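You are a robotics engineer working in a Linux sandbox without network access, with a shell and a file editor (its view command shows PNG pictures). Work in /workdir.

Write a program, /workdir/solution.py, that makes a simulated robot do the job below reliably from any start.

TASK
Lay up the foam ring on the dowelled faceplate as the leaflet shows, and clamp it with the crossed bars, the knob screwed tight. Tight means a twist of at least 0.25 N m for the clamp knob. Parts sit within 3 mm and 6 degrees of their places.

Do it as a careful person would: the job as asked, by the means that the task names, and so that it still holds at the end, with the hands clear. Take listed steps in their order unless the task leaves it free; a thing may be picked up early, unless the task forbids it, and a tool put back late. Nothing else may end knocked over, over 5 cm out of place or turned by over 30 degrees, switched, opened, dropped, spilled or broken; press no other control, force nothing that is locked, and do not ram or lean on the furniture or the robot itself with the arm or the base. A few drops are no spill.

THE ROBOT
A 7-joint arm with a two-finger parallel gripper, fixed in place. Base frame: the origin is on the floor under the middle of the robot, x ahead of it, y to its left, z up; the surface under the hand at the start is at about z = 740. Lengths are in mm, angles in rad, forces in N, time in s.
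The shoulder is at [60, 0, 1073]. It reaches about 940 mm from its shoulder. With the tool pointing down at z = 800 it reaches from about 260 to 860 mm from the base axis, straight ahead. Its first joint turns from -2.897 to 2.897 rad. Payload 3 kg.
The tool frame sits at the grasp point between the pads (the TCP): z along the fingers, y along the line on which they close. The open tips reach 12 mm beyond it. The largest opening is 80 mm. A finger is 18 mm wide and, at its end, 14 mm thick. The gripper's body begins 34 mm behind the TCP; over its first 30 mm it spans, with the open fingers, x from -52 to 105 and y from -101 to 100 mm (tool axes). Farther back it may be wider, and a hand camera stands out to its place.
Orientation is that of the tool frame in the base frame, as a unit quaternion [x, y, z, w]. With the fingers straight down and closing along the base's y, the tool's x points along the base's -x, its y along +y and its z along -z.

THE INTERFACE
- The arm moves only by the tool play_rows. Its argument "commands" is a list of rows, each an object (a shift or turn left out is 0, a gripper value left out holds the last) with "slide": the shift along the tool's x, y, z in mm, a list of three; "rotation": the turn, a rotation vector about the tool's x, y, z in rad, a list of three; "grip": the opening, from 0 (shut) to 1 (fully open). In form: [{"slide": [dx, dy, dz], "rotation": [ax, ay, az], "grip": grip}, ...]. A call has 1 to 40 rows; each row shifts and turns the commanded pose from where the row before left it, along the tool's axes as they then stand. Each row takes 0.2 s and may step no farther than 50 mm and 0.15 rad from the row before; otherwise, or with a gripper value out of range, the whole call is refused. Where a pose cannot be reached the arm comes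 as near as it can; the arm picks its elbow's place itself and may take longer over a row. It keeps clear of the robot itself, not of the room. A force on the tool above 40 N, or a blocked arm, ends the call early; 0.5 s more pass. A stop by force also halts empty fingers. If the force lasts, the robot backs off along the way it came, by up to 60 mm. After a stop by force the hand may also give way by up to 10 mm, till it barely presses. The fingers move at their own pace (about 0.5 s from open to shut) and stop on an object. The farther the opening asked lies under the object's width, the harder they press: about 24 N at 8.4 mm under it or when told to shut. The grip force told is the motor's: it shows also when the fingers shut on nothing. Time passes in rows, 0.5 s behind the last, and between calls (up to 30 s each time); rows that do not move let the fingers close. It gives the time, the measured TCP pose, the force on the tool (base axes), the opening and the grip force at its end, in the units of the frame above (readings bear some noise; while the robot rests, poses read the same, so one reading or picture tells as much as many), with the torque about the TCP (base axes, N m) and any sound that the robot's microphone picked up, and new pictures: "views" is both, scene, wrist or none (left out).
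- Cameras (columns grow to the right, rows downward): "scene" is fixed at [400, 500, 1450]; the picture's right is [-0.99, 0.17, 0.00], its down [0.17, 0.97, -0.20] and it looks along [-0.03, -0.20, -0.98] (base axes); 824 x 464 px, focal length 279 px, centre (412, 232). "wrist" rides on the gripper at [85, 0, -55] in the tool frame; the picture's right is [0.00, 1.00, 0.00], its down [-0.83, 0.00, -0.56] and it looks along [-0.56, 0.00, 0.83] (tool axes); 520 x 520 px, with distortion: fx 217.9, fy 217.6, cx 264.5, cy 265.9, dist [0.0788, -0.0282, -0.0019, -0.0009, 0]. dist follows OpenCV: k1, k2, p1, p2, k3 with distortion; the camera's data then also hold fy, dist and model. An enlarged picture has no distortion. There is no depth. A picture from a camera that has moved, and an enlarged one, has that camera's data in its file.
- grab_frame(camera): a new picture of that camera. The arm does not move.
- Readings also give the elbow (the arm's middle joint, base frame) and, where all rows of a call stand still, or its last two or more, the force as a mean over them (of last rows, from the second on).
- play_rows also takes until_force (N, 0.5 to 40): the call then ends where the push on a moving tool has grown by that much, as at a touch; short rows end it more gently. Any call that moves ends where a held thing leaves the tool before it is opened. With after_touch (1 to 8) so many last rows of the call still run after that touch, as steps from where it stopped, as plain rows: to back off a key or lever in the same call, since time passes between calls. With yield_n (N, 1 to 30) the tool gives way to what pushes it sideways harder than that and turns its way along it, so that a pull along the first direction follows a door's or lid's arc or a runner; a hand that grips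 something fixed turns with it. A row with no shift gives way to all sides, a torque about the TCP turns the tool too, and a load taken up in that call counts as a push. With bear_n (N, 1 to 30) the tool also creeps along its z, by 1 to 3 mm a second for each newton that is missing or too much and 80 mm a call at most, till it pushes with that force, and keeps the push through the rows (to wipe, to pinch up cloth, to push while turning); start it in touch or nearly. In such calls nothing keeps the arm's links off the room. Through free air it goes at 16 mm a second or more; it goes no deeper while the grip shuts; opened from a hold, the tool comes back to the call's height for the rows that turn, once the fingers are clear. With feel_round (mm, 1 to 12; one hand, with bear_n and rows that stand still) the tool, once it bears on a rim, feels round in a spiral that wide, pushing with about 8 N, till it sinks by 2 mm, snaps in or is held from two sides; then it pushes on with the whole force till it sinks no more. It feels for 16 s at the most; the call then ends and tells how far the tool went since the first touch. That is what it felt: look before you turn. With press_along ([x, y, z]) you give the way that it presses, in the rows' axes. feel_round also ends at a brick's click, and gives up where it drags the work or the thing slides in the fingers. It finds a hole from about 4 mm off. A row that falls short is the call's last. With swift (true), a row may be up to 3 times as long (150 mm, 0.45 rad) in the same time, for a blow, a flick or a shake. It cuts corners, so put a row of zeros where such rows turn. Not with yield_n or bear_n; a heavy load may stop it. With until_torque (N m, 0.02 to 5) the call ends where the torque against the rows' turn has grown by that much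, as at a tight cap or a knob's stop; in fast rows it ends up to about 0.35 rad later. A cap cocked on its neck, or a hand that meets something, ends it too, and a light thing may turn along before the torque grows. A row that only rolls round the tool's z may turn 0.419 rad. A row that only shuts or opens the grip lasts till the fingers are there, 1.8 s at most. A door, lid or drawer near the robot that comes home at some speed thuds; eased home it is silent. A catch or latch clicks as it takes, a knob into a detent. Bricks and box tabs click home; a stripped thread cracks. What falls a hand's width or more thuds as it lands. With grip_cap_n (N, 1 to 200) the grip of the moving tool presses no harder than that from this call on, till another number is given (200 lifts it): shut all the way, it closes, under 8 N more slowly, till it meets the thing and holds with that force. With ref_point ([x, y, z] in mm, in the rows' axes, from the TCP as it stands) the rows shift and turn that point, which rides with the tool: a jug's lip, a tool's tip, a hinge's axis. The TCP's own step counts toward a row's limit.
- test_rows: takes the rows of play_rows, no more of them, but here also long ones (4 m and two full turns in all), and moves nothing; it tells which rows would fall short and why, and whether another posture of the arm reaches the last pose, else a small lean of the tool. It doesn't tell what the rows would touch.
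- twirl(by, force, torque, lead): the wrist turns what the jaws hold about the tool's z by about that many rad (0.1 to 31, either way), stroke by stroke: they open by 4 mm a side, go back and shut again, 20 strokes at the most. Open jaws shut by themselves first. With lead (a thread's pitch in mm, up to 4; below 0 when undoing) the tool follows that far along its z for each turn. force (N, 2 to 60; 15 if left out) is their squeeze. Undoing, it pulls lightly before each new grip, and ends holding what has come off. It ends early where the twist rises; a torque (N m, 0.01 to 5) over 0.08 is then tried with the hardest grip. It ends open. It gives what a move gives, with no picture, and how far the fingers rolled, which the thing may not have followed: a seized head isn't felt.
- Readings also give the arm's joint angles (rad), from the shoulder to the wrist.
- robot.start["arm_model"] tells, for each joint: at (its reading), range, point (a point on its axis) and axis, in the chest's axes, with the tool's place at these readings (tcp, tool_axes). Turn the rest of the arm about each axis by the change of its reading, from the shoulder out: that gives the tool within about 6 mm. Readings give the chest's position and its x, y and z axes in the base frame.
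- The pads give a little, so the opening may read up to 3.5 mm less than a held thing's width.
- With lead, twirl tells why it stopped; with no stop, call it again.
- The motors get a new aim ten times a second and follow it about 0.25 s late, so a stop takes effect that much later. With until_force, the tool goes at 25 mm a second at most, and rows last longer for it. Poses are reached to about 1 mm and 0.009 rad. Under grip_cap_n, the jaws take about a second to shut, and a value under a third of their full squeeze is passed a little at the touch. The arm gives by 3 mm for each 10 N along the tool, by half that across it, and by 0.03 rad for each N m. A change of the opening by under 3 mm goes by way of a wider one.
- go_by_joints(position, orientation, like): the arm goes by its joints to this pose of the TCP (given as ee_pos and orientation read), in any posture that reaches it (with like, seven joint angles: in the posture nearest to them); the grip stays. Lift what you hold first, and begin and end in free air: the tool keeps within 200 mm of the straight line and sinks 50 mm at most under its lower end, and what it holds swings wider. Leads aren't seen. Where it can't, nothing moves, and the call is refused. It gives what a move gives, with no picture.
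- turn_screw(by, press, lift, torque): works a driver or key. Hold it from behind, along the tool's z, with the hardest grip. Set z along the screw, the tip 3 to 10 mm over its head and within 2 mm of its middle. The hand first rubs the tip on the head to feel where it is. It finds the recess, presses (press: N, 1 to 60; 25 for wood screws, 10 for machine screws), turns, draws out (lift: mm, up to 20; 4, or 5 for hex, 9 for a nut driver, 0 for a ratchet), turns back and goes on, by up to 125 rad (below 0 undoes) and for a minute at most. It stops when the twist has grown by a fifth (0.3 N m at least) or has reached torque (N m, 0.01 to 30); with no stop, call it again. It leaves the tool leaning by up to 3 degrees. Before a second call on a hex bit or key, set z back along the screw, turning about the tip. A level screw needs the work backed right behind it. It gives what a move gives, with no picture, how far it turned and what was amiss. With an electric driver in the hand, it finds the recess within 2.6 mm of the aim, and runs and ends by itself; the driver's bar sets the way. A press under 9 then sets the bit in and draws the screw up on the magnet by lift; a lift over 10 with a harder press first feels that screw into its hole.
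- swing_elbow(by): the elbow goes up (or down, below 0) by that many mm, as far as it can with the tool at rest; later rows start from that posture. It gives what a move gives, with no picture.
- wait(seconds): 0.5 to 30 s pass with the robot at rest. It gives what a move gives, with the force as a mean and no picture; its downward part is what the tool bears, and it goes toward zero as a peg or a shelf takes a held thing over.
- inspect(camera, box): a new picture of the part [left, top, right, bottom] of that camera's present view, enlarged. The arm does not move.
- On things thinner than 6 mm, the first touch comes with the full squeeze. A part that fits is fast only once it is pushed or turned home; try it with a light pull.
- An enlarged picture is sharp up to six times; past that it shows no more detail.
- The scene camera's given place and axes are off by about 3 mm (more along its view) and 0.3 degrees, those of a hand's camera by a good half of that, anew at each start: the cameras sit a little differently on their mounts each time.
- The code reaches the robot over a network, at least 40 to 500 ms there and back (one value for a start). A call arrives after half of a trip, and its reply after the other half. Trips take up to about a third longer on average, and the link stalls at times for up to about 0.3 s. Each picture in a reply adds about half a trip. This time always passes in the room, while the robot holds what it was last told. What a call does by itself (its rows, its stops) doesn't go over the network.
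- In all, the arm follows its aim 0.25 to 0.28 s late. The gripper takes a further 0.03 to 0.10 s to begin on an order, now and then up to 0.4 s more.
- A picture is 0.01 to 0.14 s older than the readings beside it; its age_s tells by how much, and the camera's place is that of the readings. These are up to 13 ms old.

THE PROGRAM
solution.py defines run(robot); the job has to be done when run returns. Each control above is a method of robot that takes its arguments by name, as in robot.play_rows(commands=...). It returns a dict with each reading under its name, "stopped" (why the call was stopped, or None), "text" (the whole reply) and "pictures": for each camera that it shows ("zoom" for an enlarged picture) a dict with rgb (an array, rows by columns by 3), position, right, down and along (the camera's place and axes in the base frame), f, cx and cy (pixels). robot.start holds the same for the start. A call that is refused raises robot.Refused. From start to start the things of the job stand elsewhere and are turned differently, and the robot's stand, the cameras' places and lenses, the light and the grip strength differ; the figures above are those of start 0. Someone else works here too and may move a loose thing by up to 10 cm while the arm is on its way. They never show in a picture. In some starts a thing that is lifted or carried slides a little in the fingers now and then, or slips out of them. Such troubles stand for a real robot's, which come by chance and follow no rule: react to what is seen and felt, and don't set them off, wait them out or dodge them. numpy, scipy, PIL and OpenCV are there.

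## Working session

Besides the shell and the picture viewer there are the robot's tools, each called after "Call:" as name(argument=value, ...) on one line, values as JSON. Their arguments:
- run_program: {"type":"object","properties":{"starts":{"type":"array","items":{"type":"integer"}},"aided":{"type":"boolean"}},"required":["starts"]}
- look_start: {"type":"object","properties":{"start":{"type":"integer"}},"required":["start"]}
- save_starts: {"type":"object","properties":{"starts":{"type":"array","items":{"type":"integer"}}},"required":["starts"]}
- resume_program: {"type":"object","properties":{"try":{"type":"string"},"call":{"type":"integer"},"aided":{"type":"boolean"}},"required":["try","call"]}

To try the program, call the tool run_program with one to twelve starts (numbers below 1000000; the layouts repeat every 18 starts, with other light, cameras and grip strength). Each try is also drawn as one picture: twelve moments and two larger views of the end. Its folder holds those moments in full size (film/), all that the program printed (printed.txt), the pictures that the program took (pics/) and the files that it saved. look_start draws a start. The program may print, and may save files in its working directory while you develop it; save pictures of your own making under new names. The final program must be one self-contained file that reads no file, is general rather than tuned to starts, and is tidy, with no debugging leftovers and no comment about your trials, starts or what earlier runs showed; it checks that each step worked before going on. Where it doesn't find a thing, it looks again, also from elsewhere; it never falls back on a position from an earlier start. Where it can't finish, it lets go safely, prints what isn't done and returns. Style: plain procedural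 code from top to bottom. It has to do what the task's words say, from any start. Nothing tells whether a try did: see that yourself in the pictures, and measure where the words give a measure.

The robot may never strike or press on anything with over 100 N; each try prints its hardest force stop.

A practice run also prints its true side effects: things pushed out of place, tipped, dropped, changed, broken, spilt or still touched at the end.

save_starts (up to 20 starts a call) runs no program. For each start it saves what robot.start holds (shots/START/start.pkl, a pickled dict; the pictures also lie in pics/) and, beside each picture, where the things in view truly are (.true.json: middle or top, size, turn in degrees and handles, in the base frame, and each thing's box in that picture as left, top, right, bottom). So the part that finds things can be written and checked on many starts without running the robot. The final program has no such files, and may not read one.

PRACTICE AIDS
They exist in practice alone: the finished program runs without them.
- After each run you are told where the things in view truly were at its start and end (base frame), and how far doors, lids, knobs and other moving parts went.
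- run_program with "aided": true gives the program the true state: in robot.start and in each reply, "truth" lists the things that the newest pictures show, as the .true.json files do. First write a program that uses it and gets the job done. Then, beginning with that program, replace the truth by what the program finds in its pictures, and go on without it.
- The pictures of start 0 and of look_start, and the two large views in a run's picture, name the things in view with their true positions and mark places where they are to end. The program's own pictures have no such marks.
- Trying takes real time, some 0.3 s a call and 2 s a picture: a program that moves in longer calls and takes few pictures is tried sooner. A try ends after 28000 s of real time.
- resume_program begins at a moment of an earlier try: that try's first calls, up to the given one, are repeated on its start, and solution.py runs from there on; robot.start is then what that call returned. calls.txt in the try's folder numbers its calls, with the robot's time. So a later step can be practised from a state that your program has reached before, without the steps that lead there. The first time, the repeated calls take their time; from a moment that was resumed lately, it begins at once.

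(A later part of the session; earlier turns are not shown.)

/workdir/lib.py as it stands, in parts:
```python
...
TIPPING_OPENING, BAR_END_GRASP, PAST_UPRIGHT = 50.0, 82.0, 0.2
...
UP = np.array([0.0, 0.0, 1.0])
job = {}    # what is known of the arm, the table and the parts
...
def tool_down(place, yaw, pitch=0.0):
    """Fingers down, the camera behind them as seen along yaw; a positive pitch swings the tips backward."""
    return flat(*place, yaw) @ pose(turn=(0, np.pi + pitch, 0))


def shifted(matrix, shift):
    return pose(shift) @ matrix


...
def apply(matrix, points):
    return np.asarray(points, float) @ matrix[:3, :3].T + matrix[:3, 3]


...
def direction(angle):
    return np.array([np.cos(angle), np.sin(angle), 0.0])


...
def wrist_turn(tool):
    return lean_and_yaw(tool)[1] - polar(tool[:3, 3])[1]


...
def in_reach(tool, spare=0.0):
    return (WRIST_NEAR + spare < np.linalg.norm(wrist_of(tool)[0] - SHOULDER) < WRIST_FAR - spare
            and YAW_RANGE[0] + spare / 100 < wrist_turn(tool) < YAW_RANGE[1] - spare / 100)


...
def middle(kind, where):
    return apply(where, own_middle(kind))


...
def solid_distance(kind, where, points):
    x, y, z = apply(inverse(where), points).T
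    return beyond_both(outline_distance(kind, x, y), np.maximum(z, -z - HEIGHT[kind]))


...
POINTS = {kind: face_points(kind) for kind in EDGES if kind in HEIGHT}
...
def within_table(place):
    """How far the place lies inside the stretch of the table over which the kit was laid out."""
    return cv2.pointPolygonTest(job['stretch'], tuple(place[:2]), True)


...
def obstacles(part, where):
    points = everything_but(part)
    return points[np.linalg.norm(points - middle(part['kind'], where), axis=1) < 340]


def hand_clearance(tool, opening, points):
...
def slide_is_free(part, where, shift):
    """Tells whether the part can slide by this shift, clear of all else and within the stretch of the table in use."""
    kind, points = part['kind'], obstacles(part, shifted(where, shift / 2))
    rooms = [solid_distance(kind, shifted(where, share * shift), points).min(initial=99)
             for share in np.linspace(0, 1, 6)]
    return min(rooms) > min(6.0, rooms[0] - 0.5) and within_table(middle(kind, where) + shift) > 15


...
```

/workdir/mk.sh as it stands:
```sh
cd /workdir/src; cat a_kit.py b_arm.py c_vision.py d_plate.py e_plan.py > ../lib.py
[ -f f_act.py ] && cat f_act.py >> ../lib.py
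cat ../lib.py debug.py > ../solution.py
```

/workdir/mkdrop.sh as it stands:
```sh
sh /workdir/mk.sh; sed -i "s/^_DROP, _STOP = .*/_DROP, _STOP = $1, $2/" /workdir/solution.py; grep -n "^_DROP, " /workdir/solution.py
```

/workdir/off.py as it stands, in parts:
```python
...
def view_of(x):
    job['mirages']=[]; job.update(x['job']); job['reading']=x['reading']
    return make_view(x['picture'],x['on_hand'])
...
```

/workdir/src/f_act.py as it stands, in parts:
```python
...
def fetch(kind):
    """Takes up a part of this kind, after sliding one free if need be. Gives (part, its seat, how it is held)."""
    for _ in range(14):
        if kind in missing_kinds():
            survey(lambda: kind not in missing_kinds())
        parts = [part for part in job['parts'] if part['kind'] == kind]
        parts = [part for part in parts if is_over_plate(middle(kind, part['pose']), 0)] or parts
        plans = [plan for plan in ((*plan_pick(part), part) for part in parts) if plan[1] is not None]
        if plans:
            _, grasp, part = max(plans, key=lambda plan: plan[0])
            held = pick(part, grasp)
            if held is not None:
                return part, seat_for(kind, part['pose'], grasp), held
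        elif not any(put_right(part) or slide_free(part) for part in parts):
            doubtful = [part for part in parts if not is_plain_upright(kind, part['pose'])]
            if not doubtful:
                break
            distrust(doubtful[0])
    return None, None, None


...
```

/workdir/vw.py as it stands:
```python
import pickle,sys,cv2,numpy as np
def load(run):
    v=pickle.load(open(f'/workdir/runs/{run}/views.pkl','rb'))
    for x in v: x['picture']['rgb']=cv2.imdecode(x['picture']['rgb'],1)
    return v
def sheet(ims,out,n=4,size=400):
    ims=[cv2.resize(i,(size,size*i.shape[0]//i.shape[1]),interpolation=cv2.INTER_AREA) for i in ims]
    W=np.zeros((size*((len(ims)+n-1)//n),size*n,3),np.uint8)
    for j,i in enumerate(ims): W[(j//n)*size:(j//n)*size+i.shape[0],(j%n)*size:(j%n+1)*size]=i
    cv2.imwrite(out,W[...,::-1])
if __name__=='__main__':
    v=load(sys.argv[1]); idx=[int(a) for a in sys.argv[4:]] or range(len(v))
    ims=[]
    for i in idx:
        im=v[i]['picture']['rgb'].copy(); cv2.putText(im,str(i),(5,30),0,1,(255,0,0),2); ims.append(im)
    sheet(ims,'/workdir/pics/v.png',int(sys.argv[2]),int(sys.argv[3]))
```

```bash
cd /workdir; cat off.py; cat show.py; sed -n '/ 54  140.0/,$p' runs/037_start116/log.txt | cut -c1-190 | head -120
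```

```text
import vw, numpy as np, lib
from lib import *
np.set_printoptions(precision=2, suppress=True, linewidth=200)
def view_of(x):
    job['mirages']=[]; job.update(x['job']); job['reading']=x['reading']
    return make_view(x['picture'],x['on_hand'])
def draw(x,view,fits,scale=2):
    im=cv2.resize(x['picture']['rgb'],None,fx=scale,fy=scale,interpolation=cv2.INTER_CUBIC)
    for kind,where in fits:
        e=open_edges(view,kind,where); m=match_edges(view,e,where,1.0)
        if m is None: continue
        p=project(view,apply(where,e[m['seen'],:3]))[0]
        for q,a in zip(p,m['agrees']): cv2.circle(im,tuple(np.round(((q+0.5)*scale-0.5)*16).astype(int)),20,(0,255,0) if a else (255,0,0),-1,cv2.LINE_AA,4)
    return im
import sys
from off import *
V=vw.load(sys.argv[1]); ims=[]
for i in map(int,sys.argv[4:]):
    x=V[i]; v=view_of(x); v['solids']=[]
    im=draw(x,v,[(f[0],f[2]) for f in x['fits'] if f[0]!='plate']); cv2.putText(im,str(i),(5,50),0,2,(255,0,0),3); ims.append(im)
vw.sheet(ims,'/workdir/pics/v.png',int(sys.argv[2]),int(sys.argv[3]))
  54  140.0 VIEW 16 look_over
  54  140.0 find_parts FALLEN blue [(array([ 501.56, -335.18,  757.44]), 1.57, 0.82)]
  54  140.0 update_parts missing [] n 17
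  54  140.0 PROVOKE edge done
  54  140.0 tip_over TIP False
  56  158.4 VIEW 17 look_closely
  56  158.4   fit look_closely blue met 0.48 [-1.03 -2.83  0.  ] [ 0.    0.   -0.01] at [ 514.43 -334.99  760.44]
  56  158.4   fit look_closely blue met 0.61 [-0.05  1.52 -2.19] [-19.43   0.07  -0.07] at [ 512.92 -335.18  758.25]
  56  158.4   fit look_closely blue met 0.69 [-0.56  0.    0.04] [-0.    0.14  0.  ] at [ 521.56 -333.84  757.44]
  56  158.4   fit look_closely blue met 0.75 [-0.36 -1.76  1.04] [-0.34 -0.46 -0.51] at [ 522.63 -334.1   755.68]
  56  158.4   fit look_closely blue met 0.40 [-1.04  2.82 -0.  ] [ 0.   -0.    0.01] at [ 514.43 -335.    740.44]
  56  158.4   fit look_closely blue met 0.56 [-0.12  6.73  1.86] [-22.61  -0.14   0.11] at [ 521.14 -334.49  738.59]
  56  158.4   fit look_closely blue met 0.33 [-8.82 -0.   -1.05] [ 0.   -0.01 -0.  ] at [ 508.82 -352.8   733.44]
  56  158.4   fit look_closely blue met 0.51 [-1.46  3.79 -3.65] [-9.43  0.74  1.58] at [ 512.59 -353.91  729.65]
  56  158.4   fit look_closely blue met 0.33 [ 4.96 -0.   -2.71] [0.   3.03 0.  ] at [ 507.37 -335.95  741.44]
  56  158.4   fit look_closely blue met 0.95 [  0.25 -14.63   4.95] [-0.45 -2.86  0.21] at [ 502.41 -335.92  756.08]
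  56  158.4   fit look_closely blue met 0.53 [ 2.17 -0.   -2.72] [ 0.   -0.05 -0.  ] at [ 505.86 -335.74  749.44]
  56  158.4   fit look_closely blue met 0.97 [ 0.16 -6.72  3.49] [-0.45  0.2   0.18] at [ 502.37 -335.92  756.17]
  56  158.4   fit look_closely blue met 0.34 [-3.44 -0.    2.22] [ 0.   -0.59 -0.  ] at [ 497.89 -335.83  765.44]
  56  158.4   fit look_closely blue met 0.97 [-0.55  9.23 -4.42] [-0.47  0.73  0.18] at [ 502.34 -335.92  756.22]
  56  158.4   fit look_closely blue met 0.28 [-6.17  0.    1.62] [ 0.   -2.73 -0.  ] at [ 496.95 -335.52  773.44]
  56  158.4   fit look_closely blue met 0.97 [-1.15 17.21 -5.27] [-0.47  2.87  0.19] at [ 502.33 -335.91  756.24]
  56  158.4   fit look_closely blue met 0.31 [-3.7   0.    1.09] [ 0.   -0.74 -0.  ] at [ 495.45 -330.03  781.44]
  56  158.4   fit look_closely blue met 0.59 [-6.19 11.73 -4.35] [12.55  0.31 -0.57] at [ 500.45 -335.71  769.71]
  56  158.4   fit look_closely blue met 0.47 [ 0.33 -5.61  0.  ] [0.   0.   0.03] at [ 514.39 -335.01  760.44]
  56  158.4   fit look_closely blue met 0.61 [-0.02  1.48 -2.19] [-19.42   0.07  -0.11] at [ 512.92 -335.18  758.25]
  56  158.4   fit look_closely blue met 0.91 [-0.58 -0.   -0.07] [ 0.   -0.12 -0.  ] at [ 501.68 -335.75  757.44]
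  56  158.4   fit look_closely blue met 0.97 [-0.24  1.25 -0.65] [-0.46  0.27  0.19] at [ 502.36 -335.92  756.19]
  57  162.1 creep True z 791.7 err [0.74 0.3  0.5 ] rot [-0.56 -1.92 -0.9 ] F [0.2, 1.0, 0.3]
  58  164.6 creep False z 785.7 err [0.64 0.6  4.5 ] rot [-0.56 -1.92 -0.9 ] F [0.3, 0.4, 0.3]
  63  171.5 VIEW 18 look_over
  63  171.5 find_parts FALLEN blue [(array([ 501.6 , -328.85,  760.7 ]), 1.58, 0.87)]
  63  171.5 update_parts missing [] n 17
  63  171.5 slide blue [ 0. 45.  0.] lean 0.00
  63  171.5 tip_over TIP False
  65  190.9 VIEW 19 look_closely
  65  190.9   fit look_closely blue met 0.46 [ 0.8  -0.84 -0.02] [ 0.01 -0.    0.63] at [ 512.27 -327.25  763.86]
  65  190.9   fit look_closely blue met 0.54 [-0.54 -0.19 -3.32] [-11.82   1.01  -0.62] at [ 512.53 -327.69  760.53]
  65  190.9   fit look_closely blue met 0.50 [ 1.25 -0.02 -0.79] [0.01 0.53 0.  ] at [ 520.6  -325.77  760.83]
  65  190.9   fit look_closely blue met 0.74 [-1.58 -5.14  2.51] [ 0.06 -1.12 -1.8 ] at [ 523.28 -326.95  755.67]
  65  190.9   fit look_closely blue met 0.40 [0.74 0.71 0.02] [ 0.02  0.   -0.65] at [ 512.23 -326.85  743.86]
  65  190.9   fit look_closely blue met 0.56 [-2.68  9.99  6.21] [-22.61  -1.85   0.83] at [ 522.47 -328.29  737.66]
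  65  190.9   fit look_closely blue met 0.33 [ 4.51  0.12 -2.18] [-0.06  2.64  0.02] at [ 509.22 -330.69  736.7 ]
  65  190.9   fit look_closely blue met 0.66 [  2.51 -15.15   4.17] [ 0.36 -2.37  0.41] at [ 504.86 -328.75  751.89]
  65  190.9   fit look_closely blue met 0.40 [ 3.6   0.11 -3.79] [ 0.   -0.15 -0.  ] at [ 508.94 -329.26  744.7 ]
  65  190.9   fit look_closely blue met 0.95 [  1.48 -11.29   5.67] [-0.08  0.63  1.62] at [ 503.12 -328.61  755.99]
  65  190.9   fit look_closely blue met 0.73 [ 2.23  0.06 -1.48] [ 0.01 -0.29 -0.  ] at [ 504.81 -328.66  752.7 ]
  65  190.9   fit look_closely blue met 0.95 [ 0.3  -3.3   1.67] [-0.08  0.77  1.62] at [ 503.11 -328.61  756.  ]
  65  190.9   fit look_closely blue met 0.39 [-0.56 -0.03  3.32] [ 0.01 -0.47 -0.  ] at [ 496.38 -327.54  768.7 ]
  65  190.9   fit look_closely blue met 0.95 [-2.04 12.59 -6.45] [-0.1   0.93  1.6 ] at [ 503.06 -328.6   756.11]
  65  190.9   fit look_closely blue met 0.27 [-2.03 -0.07  3.38] [ 0.   -0.17 -0.  ] at [ 494.51 -326.83  776.7 ]
  65  190.9   fit look_closely blue met 0.95 [-3.07 20.55 -8.19] [-0.11  0.62  1.58] at [ 503.05 -328.59  756.14]
  65  190.9   fit look_closely blue met 0.30 [-3.14 -0.08  1.57] [ 0.01 -0.49 -0.  ] at [ 494.45 -325.58  784.7 ]
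  65  190.9   fit look_closely blue met 0.53 [-2.56  9.07 -3.43] [11.    1.37  2.  ] at [ 498.16 -327.55  775.59]
  65  190.9   fit look_closely blue met 0.44 [ 2.31 -5.3   0.  ] [ 0.    0.   -0.36] at [ 514.8  -327.28  760.44]
  65  190.9   fit look_closely blue met 0.59 [-0.4   1.14 -2.25] [-16.34  -0.03   0.01] at [ 513.7  -327.78  758.19]
  65  190.9   fit look_closely blue met 0.60 [1.12 0.02 0.7 ] [ 0.01 -0.52 -0.  ] at [ 500.79 -327.8   760.7 ]
  65  190.9   fit look_closely blue met 0.95 [-1.15  4.63 -2.17] [-0.09  0.99  1.61] at [ 503.08 -328.61  756.06]
  65  190.9 slide blue [17.22 41.57  0.  ] lean 0.00
  65  190.9 tip_over TIP False
  67  192.8 VIEW 20 look_closely
  67  192.8   fit look_closely blue met 0.45 [-0.16 -2.51 -0.02] [-0.   -0.    0.02] at [ 515.48 -327.63  759.19]
  67  192.8   fit look_closely blue met 0.62 [-0.01  2.29 -0.44] [-15.58  -0.13   0.  ] at [ 513.2  -327.84  758.73]
  67  192.8   fit look_closely blue met 0.74 [ 0.03  0.   -0.25] [ 0. -0. -0.] at [ 522.75 -326.84  756.22]
  67  192.8   fit look_closely blue met 0.74 [-0.09 -0.52  0.23] [ 0.06 -0.11 -0.17] at [ 522.99 -326.91  755.7 ]
  67  192.8   fit look_closely blue met 0.36 [-0.19  2.53  0.02] [-0.    0.   -0.01] at [ 515.66 -327.73  739.19]
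  67  192.8   fit look_closely blue met 0.58 [0.15 6.33 1.68] [-21.79   0.34  -0.06] at [ 521.96 -327.04  737.56]
  67  192.8   fit look_closely blue met 0.27 [-0.24 -0.01  1.26] [0.01 1.28 0.01] at [ 516.02 -349.09  732.06]
  67  192.8   fit look_closely blue met 0.86 [ 19.49 -23.1   11.06] [ 0.27 -1.25  0.01] at [ 503.53 -330.26  754.98]
  67  192.8   fit look_closely blue met 0.38 [-0.46 -0.    0.86] [0.   0.83 0.01] at [ 511.71 -342.57  740.06]
  67  192.8   fit look_closely blue met 0.86 [ 12.83 -15.04   7.14] [ 0.24 -0.79  0.03] at [ 503.53 -330.23  754.99]
  67  192.8   fit look_closely blue met 0.44 [-0.55  0.    0.16] [0.   0.12 0.  ] at [ 507.7  -335.88  748.06]
  67  192.8   fit look_closely blue met 0.94 [ 7.56 -8.13  4.21] [-0.03 -0.15 -0.07] at [ 502.79 -328.67  756.12]
  67  192.8   fit look_closely blue met 0.41 [-6.89  0.03 -0.18] [-0.   -0.36 -0.  ] at [ 499.14 -328.74  764.06]
  67  192.8   fit look_closely blue met 0.94 [-0.23  7.86 -3.53] [-0.06  0.31 -0.11] at [ 502.74 -328.67  756.24]
  67  192.8   fit look_closely blue met 0.35 [-0.87  0.01 -0.22] [-0.01 -1.23 -0.01] at [ 493.92 -316.04  772.06]
  67  192.8   fit look_closely blue met 0.77 [-6.9  14.73 -6.83] [-0.26  1.89  1.39] at [ 501.59 -322.2   757.42]
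  67  192.8   fit look_closely blue met 0.30 [-0.67  0.01 -0.5 ] [-0.01 -1.56 -0.01] at [ 489.46 -309.1   780.06]
  67  192.8   fit look_closely blue met 0.69 [-14.48  16.71  -7.59] [-1.57  0.79 -1.71] at [ 498.8  -322.67  763.48]
  67  192.8   fit look_closely blue met 0.45 [ 1.83 -3.95  0.  ] [0.   0.   0.13] at [ 514.64 -327.7   760.44]
  67  192.8   fit look_closely blue met 0.60 [ 0.01  1.55 -1.47] [-15.4   -0.1    0.04] at [ 513.1  -327.83  758.97]
  67  192.8   fit look_closely blue met 0.94 [-0.02 -0.    0.26] [-0. -0. -0.] at [ 502.82 -328.65  756.06]
  67  192.8   fit look_closely blue met 0.94 [-0.01 -0.1   0.05] [-0.04 -0.04 -0.08] at [ 502.77 -328.67  756.16]
  68  196.1 creep True z 790.0 err [ 0.45 -0.38  0.11] rot [-2.47 -1.38 -5.36] F [0.3, 0.4, 0.0]
  69  198.1 creep False z 785.8 err [ 0.55 -0.18  5.91] rot [-2.47 -1.38  0.96] F [0.2, 0.3, 0.9]
  74  205.1 VIEW 21 look_over
  74  205.1 find_parts FALLEN blue [(array([ 504.65, -321.4 ,  760.43]), 1.58, 0.86)]
  74  205.1 update_parts missing [] n 17
  74  205.1 slide blue [17.22 41.57  0.  ] lean 0.00
  74  205.1 tip_over TIP False
  76  224.7 VIEW 22 look_closely
  76  224.7   fit look_closely blue met 0.39 [-0.03 -1.22 -0.01] [ 0.   -0.    0.06] at [ 515.78 -320.53  763.51]
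  76  224.7   fit look_closely blue met 0.53 [ 0.    1.46 -1.19] [-12.73  -0.09  -0.01] at [ 514.34 -320.65  762.32]
  76  224.7   fit look_closely blue met 0.40 [-0.1   0.01 -1.08] [0.   0.21 0.  ] at [ 523.52 -319.92  760.53]
  76  224.7   fit look_closely blue met 0.74 [-0.21 -4.94  2.73] [-0.1  -0.61 -0.7 ] at [ 526.28 -319.87  755.6 ]
  76  224.7   fit look_closely blue met 0.35 [0.   1.14 0.01] [ 0.    0.   -0.06] at [ 515.8  -320.44  743.51]
  76  224.7   fit look_closely blue met 0.47 [0.05 2.81 0.58] [-12.35   0.21  -0.02] at [ 518.6  -320.15  742.95]
  76  224.7   fit look_closely blue met 0.39 [6.45 0.02 0.38] [-0.    0.59  0.  ] at [ 508.61 -321.1   736.43]
  76  224.7   fit look_closely blue met 0.47 [ 0.04 -8.34  3.96] [-13.24  -0.92  -1.54] at [ 504.62 -321.38  744.74]
  76  224.7   fit look_closely blue met 0.42 [ 4.25  0.03 -4.27] [-0.    0.65  0.  ] at [ 511.81 -320.87  744.43]
  76  224.7   fit look_closely blue met 0.96 [ -0.2  -11.71   5.82] [-0.18 -0.46  0.32] at [ 505.96 -321.53  756.1 ]
  76  224.7   fit look_closely blue met 0.77 [ 2.01  0.02 -1.88] [-0.    0.03  0.  ] at [ 507.98 -321.27  752.43]
  76  224.7   fit look_closely blue met 0.97 [-0.07 -3.75  2.05] [-0.21  0.13  0.29] at [ 505.93 -321.52  756.17]
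  76  224.7   fit look_closely blue met 0.33 [-2.37 -0.02  3.39] [ 0.   -0.75 -0.  ] at [ 499.84 -322.01  768.43]
  76  224.7   fit look_closely blue met 0.97 [-0.13 12.23 -6.01] [-0.22  0.9   0.27] at [ 505.9  -321.52  756.23]
  76  224.7   fit look_closely blue met 0.32 [-4.43 -0.02  0.73] [ 0.01 -2.54 -0.01] at [ 501.05 -321.82  776.43]
  76  224.7   fit look_closely blue met 0.34 [-0.13 11.59 -2.67] [4.64 1.18 2.75] at [ 503.77 -321.56  764.85]
  76  224.7   fit look_closely blue met 0.26 [-6.6  -0.01 -2.78] [-0.    1.32  0.01] at [ 503.1  -321.65  784.43]
  76  224.7   fit look_closely blue met 0.55 [ 0.02 -1.73 -2.72] [-7.31 -1.14  0.36] at [ 505.81 -321.47  786.17]
  76  224.7   fit look_closely blue met 0.26 [ 1.73 -3.51  0.  ] [0.   0.   1.31] at [ 515.82 -320.5   760.44]
  76  224.7   fit look_closely blue met 0.47 [-0.17 -0.01  0.93] [ 0.   -0.14 -0.  ] at [ 503.74 -321.65  760.43]
  76  224.7   fit look_closely blue met 0.97 [-0.07  4.26 -2.16] [-0.21  0.31  0.29] at [ 505.92 -321.52  756.18]
  76  224.7 slide blue [31.82 31.82  0.  ] lean 0.00
  76  224.7 tip_over TIP False
  78  226.7 VIEW 23 look_closely
  78  226.7   fit look_closely blue met 0.48 [ 0.89 -3.12 -0.03] [-0. -0.  0.] at [ 518.84 -319.56  759.33]
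  78  226.7   fit look_closely blue met 0.60 [-0.06  2.73 -0.36] [-18.11   0.04  -0.02] at [ 516.13 -319.85  758.94]
  78  226.7   fit look_closely blue met 0.75 [0.37 0.   0.07] [ 0. -0. -0.] at [ 525.9  -319.53  756.36]
  78  226.7   fit look_closely blue met 0.75 [-0.03 -0.64  0.34] [ 0.16 -0.21 -0.41] at [ 526.25 -319.53  755.72]
  78  226.7   fit look_closely blue met 0.29 [0.75 1.12 0.01] [-0.    0.01 -1.33] at [ 517.03 -319.89  739.33]
```

```bash
cd /workdir; sh mk.sh; cat > e1.py <<'EOF'
from off import *
import sys
V=vw.load(sys.argv[1])
for n in map(int,sys.argv[2:]):
    x=V[n]; view_of(x)
    part=[p for p in job['parts'] if p['kind']=='blue'][0]; kind,where='blue',part['pose']
    own, points = apply(where, POINTS[kind]), obstacles(part, where)
    height, back = own[:, 2].max() - job['table'], np.arctan2(-where[1, 2], -where[0, 2])
    print(n, middle(kind,where), 'back', np.degrees(back), 'height', height, 'within', within_table(middle(kind,where)), within_table(middle(kind,where)+height*direction(back)))
    for turn in (0,np.pi):
        way = direction(back)
        place = own.mean(0) + (((own - own.mean(0)) @ way).min() - 17) * way
        tool = tool_down((*place[:2], job['table'] + 0.65 * height + 6.5), back + turn)
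        shift = (12 + 0.65 * height) * (way + 0.7 * UP)
        print('  ',slide_is_free(part, where, height * way), [round(solid_distance(kind, shifted(where, s * height*way), points).min(initial=99)) for s in np.linspace(0,1,6)], in_reach(tool,5), round(wrist_turn(tool),2), [round(hand_clearance(shifted(tool,s*shift),50,points)) for s in (0,.5,1)], hand_clearance(tool, TIPPING_OPENING, own))
EOF
python3 e1.py 037_start116 17 19 22 26 28 30 34 38 42 44; python3 vw.py 037_start116 3 500 16 26 27 44 45 46
```

```text
17 [ 501.56 -335.18  757.44] back 5.454797726835727 height 34.0 within -26.649371508383847 -25.459669673280267
   False [99, 99, 99, 99, 99, 99] True 0.77 [57, 69, 80] 8.0
   False [99, 99, 99, 99, 99, 99] False 3.91 [57, 69, 80] 7.999999999999943
19 [ 501.6  -328.85  760.7 ] back 5.502624476602857 height 39.622936367417765 within -20.330985789799797 -18.911474189983448
   False [99, 99, 99, 99, 99, 99] True 0.76 [60, 73, 87] 8.008685546803065
   False [99, 99, 99, 99, 99, 99] False 3.9 [60, 73, 87] 8.008685546803065
22 [ 504.65 -321.4   760.43] back 4.781441408141755 height 37.36400580807947 within -13.082119196768797 -12.213639039349854
   False [99, 99, 99, 99, 99, 99] True 0.73 [59, 71, 84] 8.000882190110701
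   False [99, 99, 99, 99, 99, 99] False 3.87 [59, 71, 84] 8.000882190110701Traceback (most recent call last):
  File "/workdir/e1.py", line 6, in <module>
    part=[p for p in job['parts'] if p['kind']=='blue'][0]; kind,where='blue',part['pose']
         ~~~~~~~~~~~~~~~~~~~~~~~~~~~~~~~~~~~~~~~~~~~~~~^^^
IndexError: list index out of range
```

View /workdir/pics/v.png

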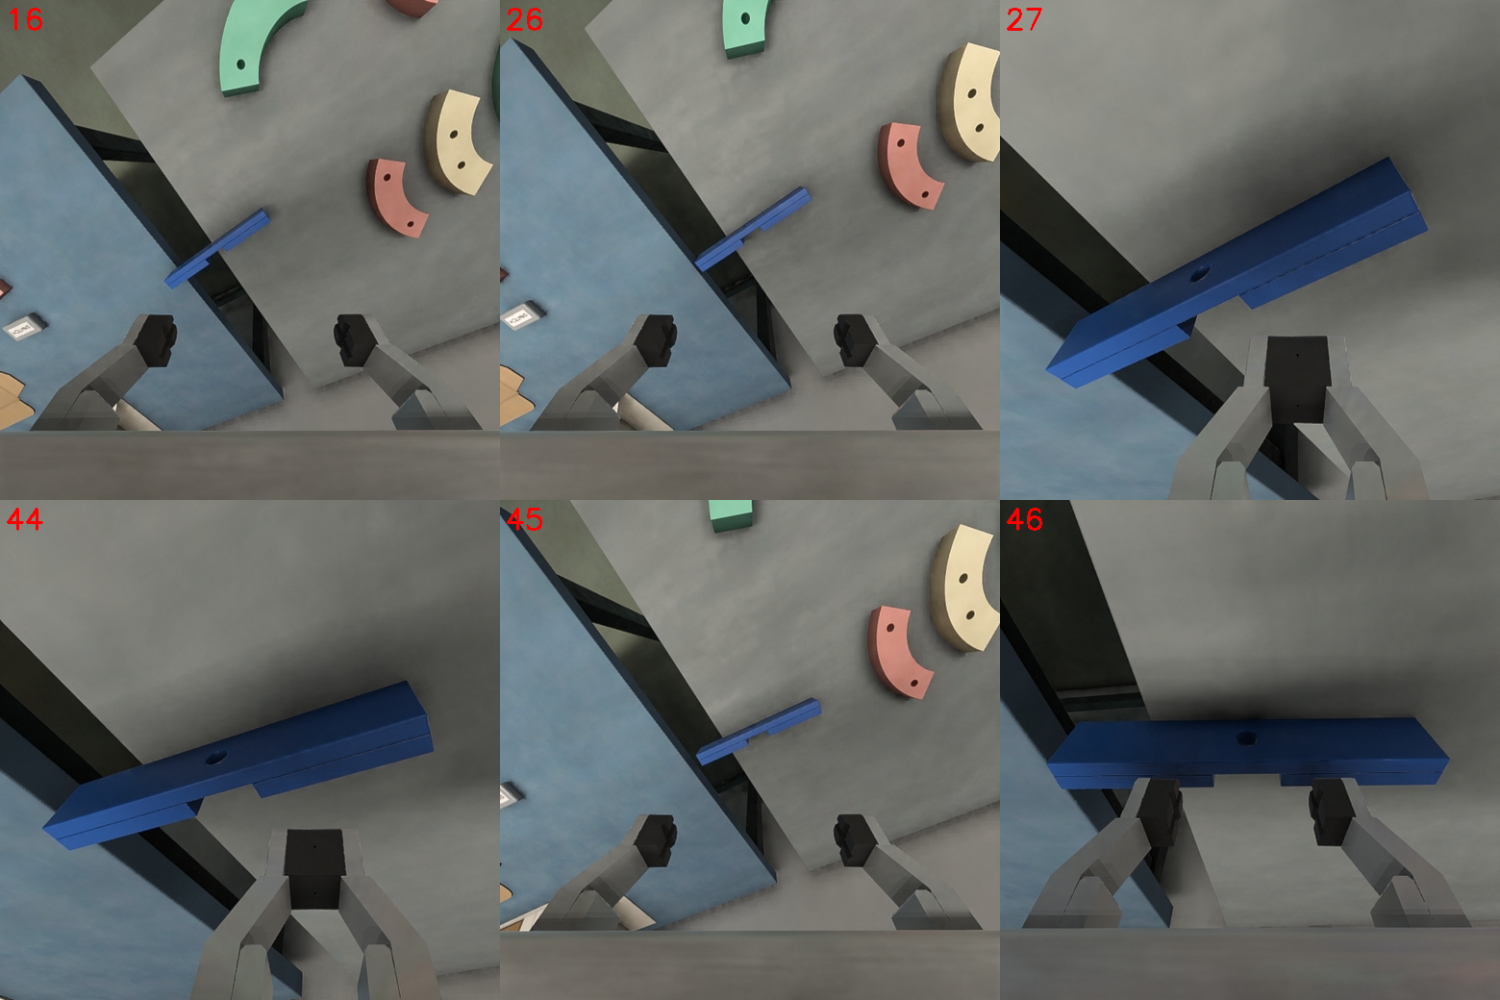

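```bash
cd /workdir; sed -n 57,72p runs/037_start116/calls.txt | cut -c1-330; sed -n '/ 165  479.1/,$p' runs/037_start116/log.txt | grep -v "fit look" | cut -c1-190 | head -20
```

```text
57 162.1 s play_rows
58 164.6 s play_rows
59 167.2 s play_rows
60 167.9 s play_rows
61 169.1 s play_rows
62 171.5 s play_rows
63 171.6 s inspect
64 190.9 s play_rows
65 190.9 s inspect
66 192.8 s play_rows
67 192.9 s inspect
68 196.1 s play_rows
69 198.1 s play_rows
70 200.7 s play_rows
71 201.5 s play_rows
72 202.7 s play_rows
 165  479.1 VIEW 45 look_over
 165  479.1 update_parts missing [] n 17
 165  479.1 slide blue [13.86  5.74  0.  ] lean 0.00
 167  485.2 VIEW 46 look_closely
 168  488.9 creep True z 769.7 err [ 1.33 -0.3   0.85] rot [-0.17 -4.   -2.01] F [-0.1, -0.1, -1.0]
 169  491.7 creep True z 791.7 err [ 1.25 -0.39 -0.88] rot [2.26 5.91 5.98] F [0.4, 0.7, -0.6]
 173  496.0 VIEW 47 look_over
 173  496.0 find_parts FALLEN blue [(array([ 610.58, -285.89,  760.44]), 0.0, 0.94)]
 173  496.0 update_parts missing [] n 17
 173  496.0 tip_over TIP True
 175  522.2 VIEW 48 look_closely
 176  524.1 creep True z 780.0 err [ 0.62 -0.01 -0.44] rot [-2.83  0.13 -0.48] F [0.5, -0.4, 0.3]
 177  526.1 creep True z 761.2 err [ 1.42  0.59 -0.24] rot [-2.83  0.13 -0.48] F [0.9, 1.0, -0.5]
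 178  527.1 creep True z 758.9 err [ 0.62 -0.31  0.46] rot [ 7.   -1.73 -0.48] F [0.1, 1.0, 0.9]
 179  528.1 set_grip 0.0 -> 33.3
 180  528.1 VIEW 49 first_hold
 180  528.1   fit first_hold blue met 0.88 [ 0.26 -0.38  0.  ] [-0.   -0.   -0.34] at [ 611.51 -285.55  760.44]
 180  528.1   fit fit_held blue met 0.89 [ 0.89  0.04 -1.02] [-0.1  -0.41  0.08] at [ 611.56 -284.66  759.43]
 180  528.1 first_hold misjudged [-0.88  0.04  1.02]
 180  528.1 pick blue True lean 0.00 turn 1.90 r 606
```

```bash
cd /workdir; sed -i 's/    for _ in range(14):/    for _ in range(24):/' src/f_act.py; sh mkdrop.sh "[]" 99; python3 lint.py; cp -r src src_bak8
```

```text
1864:_DROP, _STOP = [], 99
unused []
1785 lines
```

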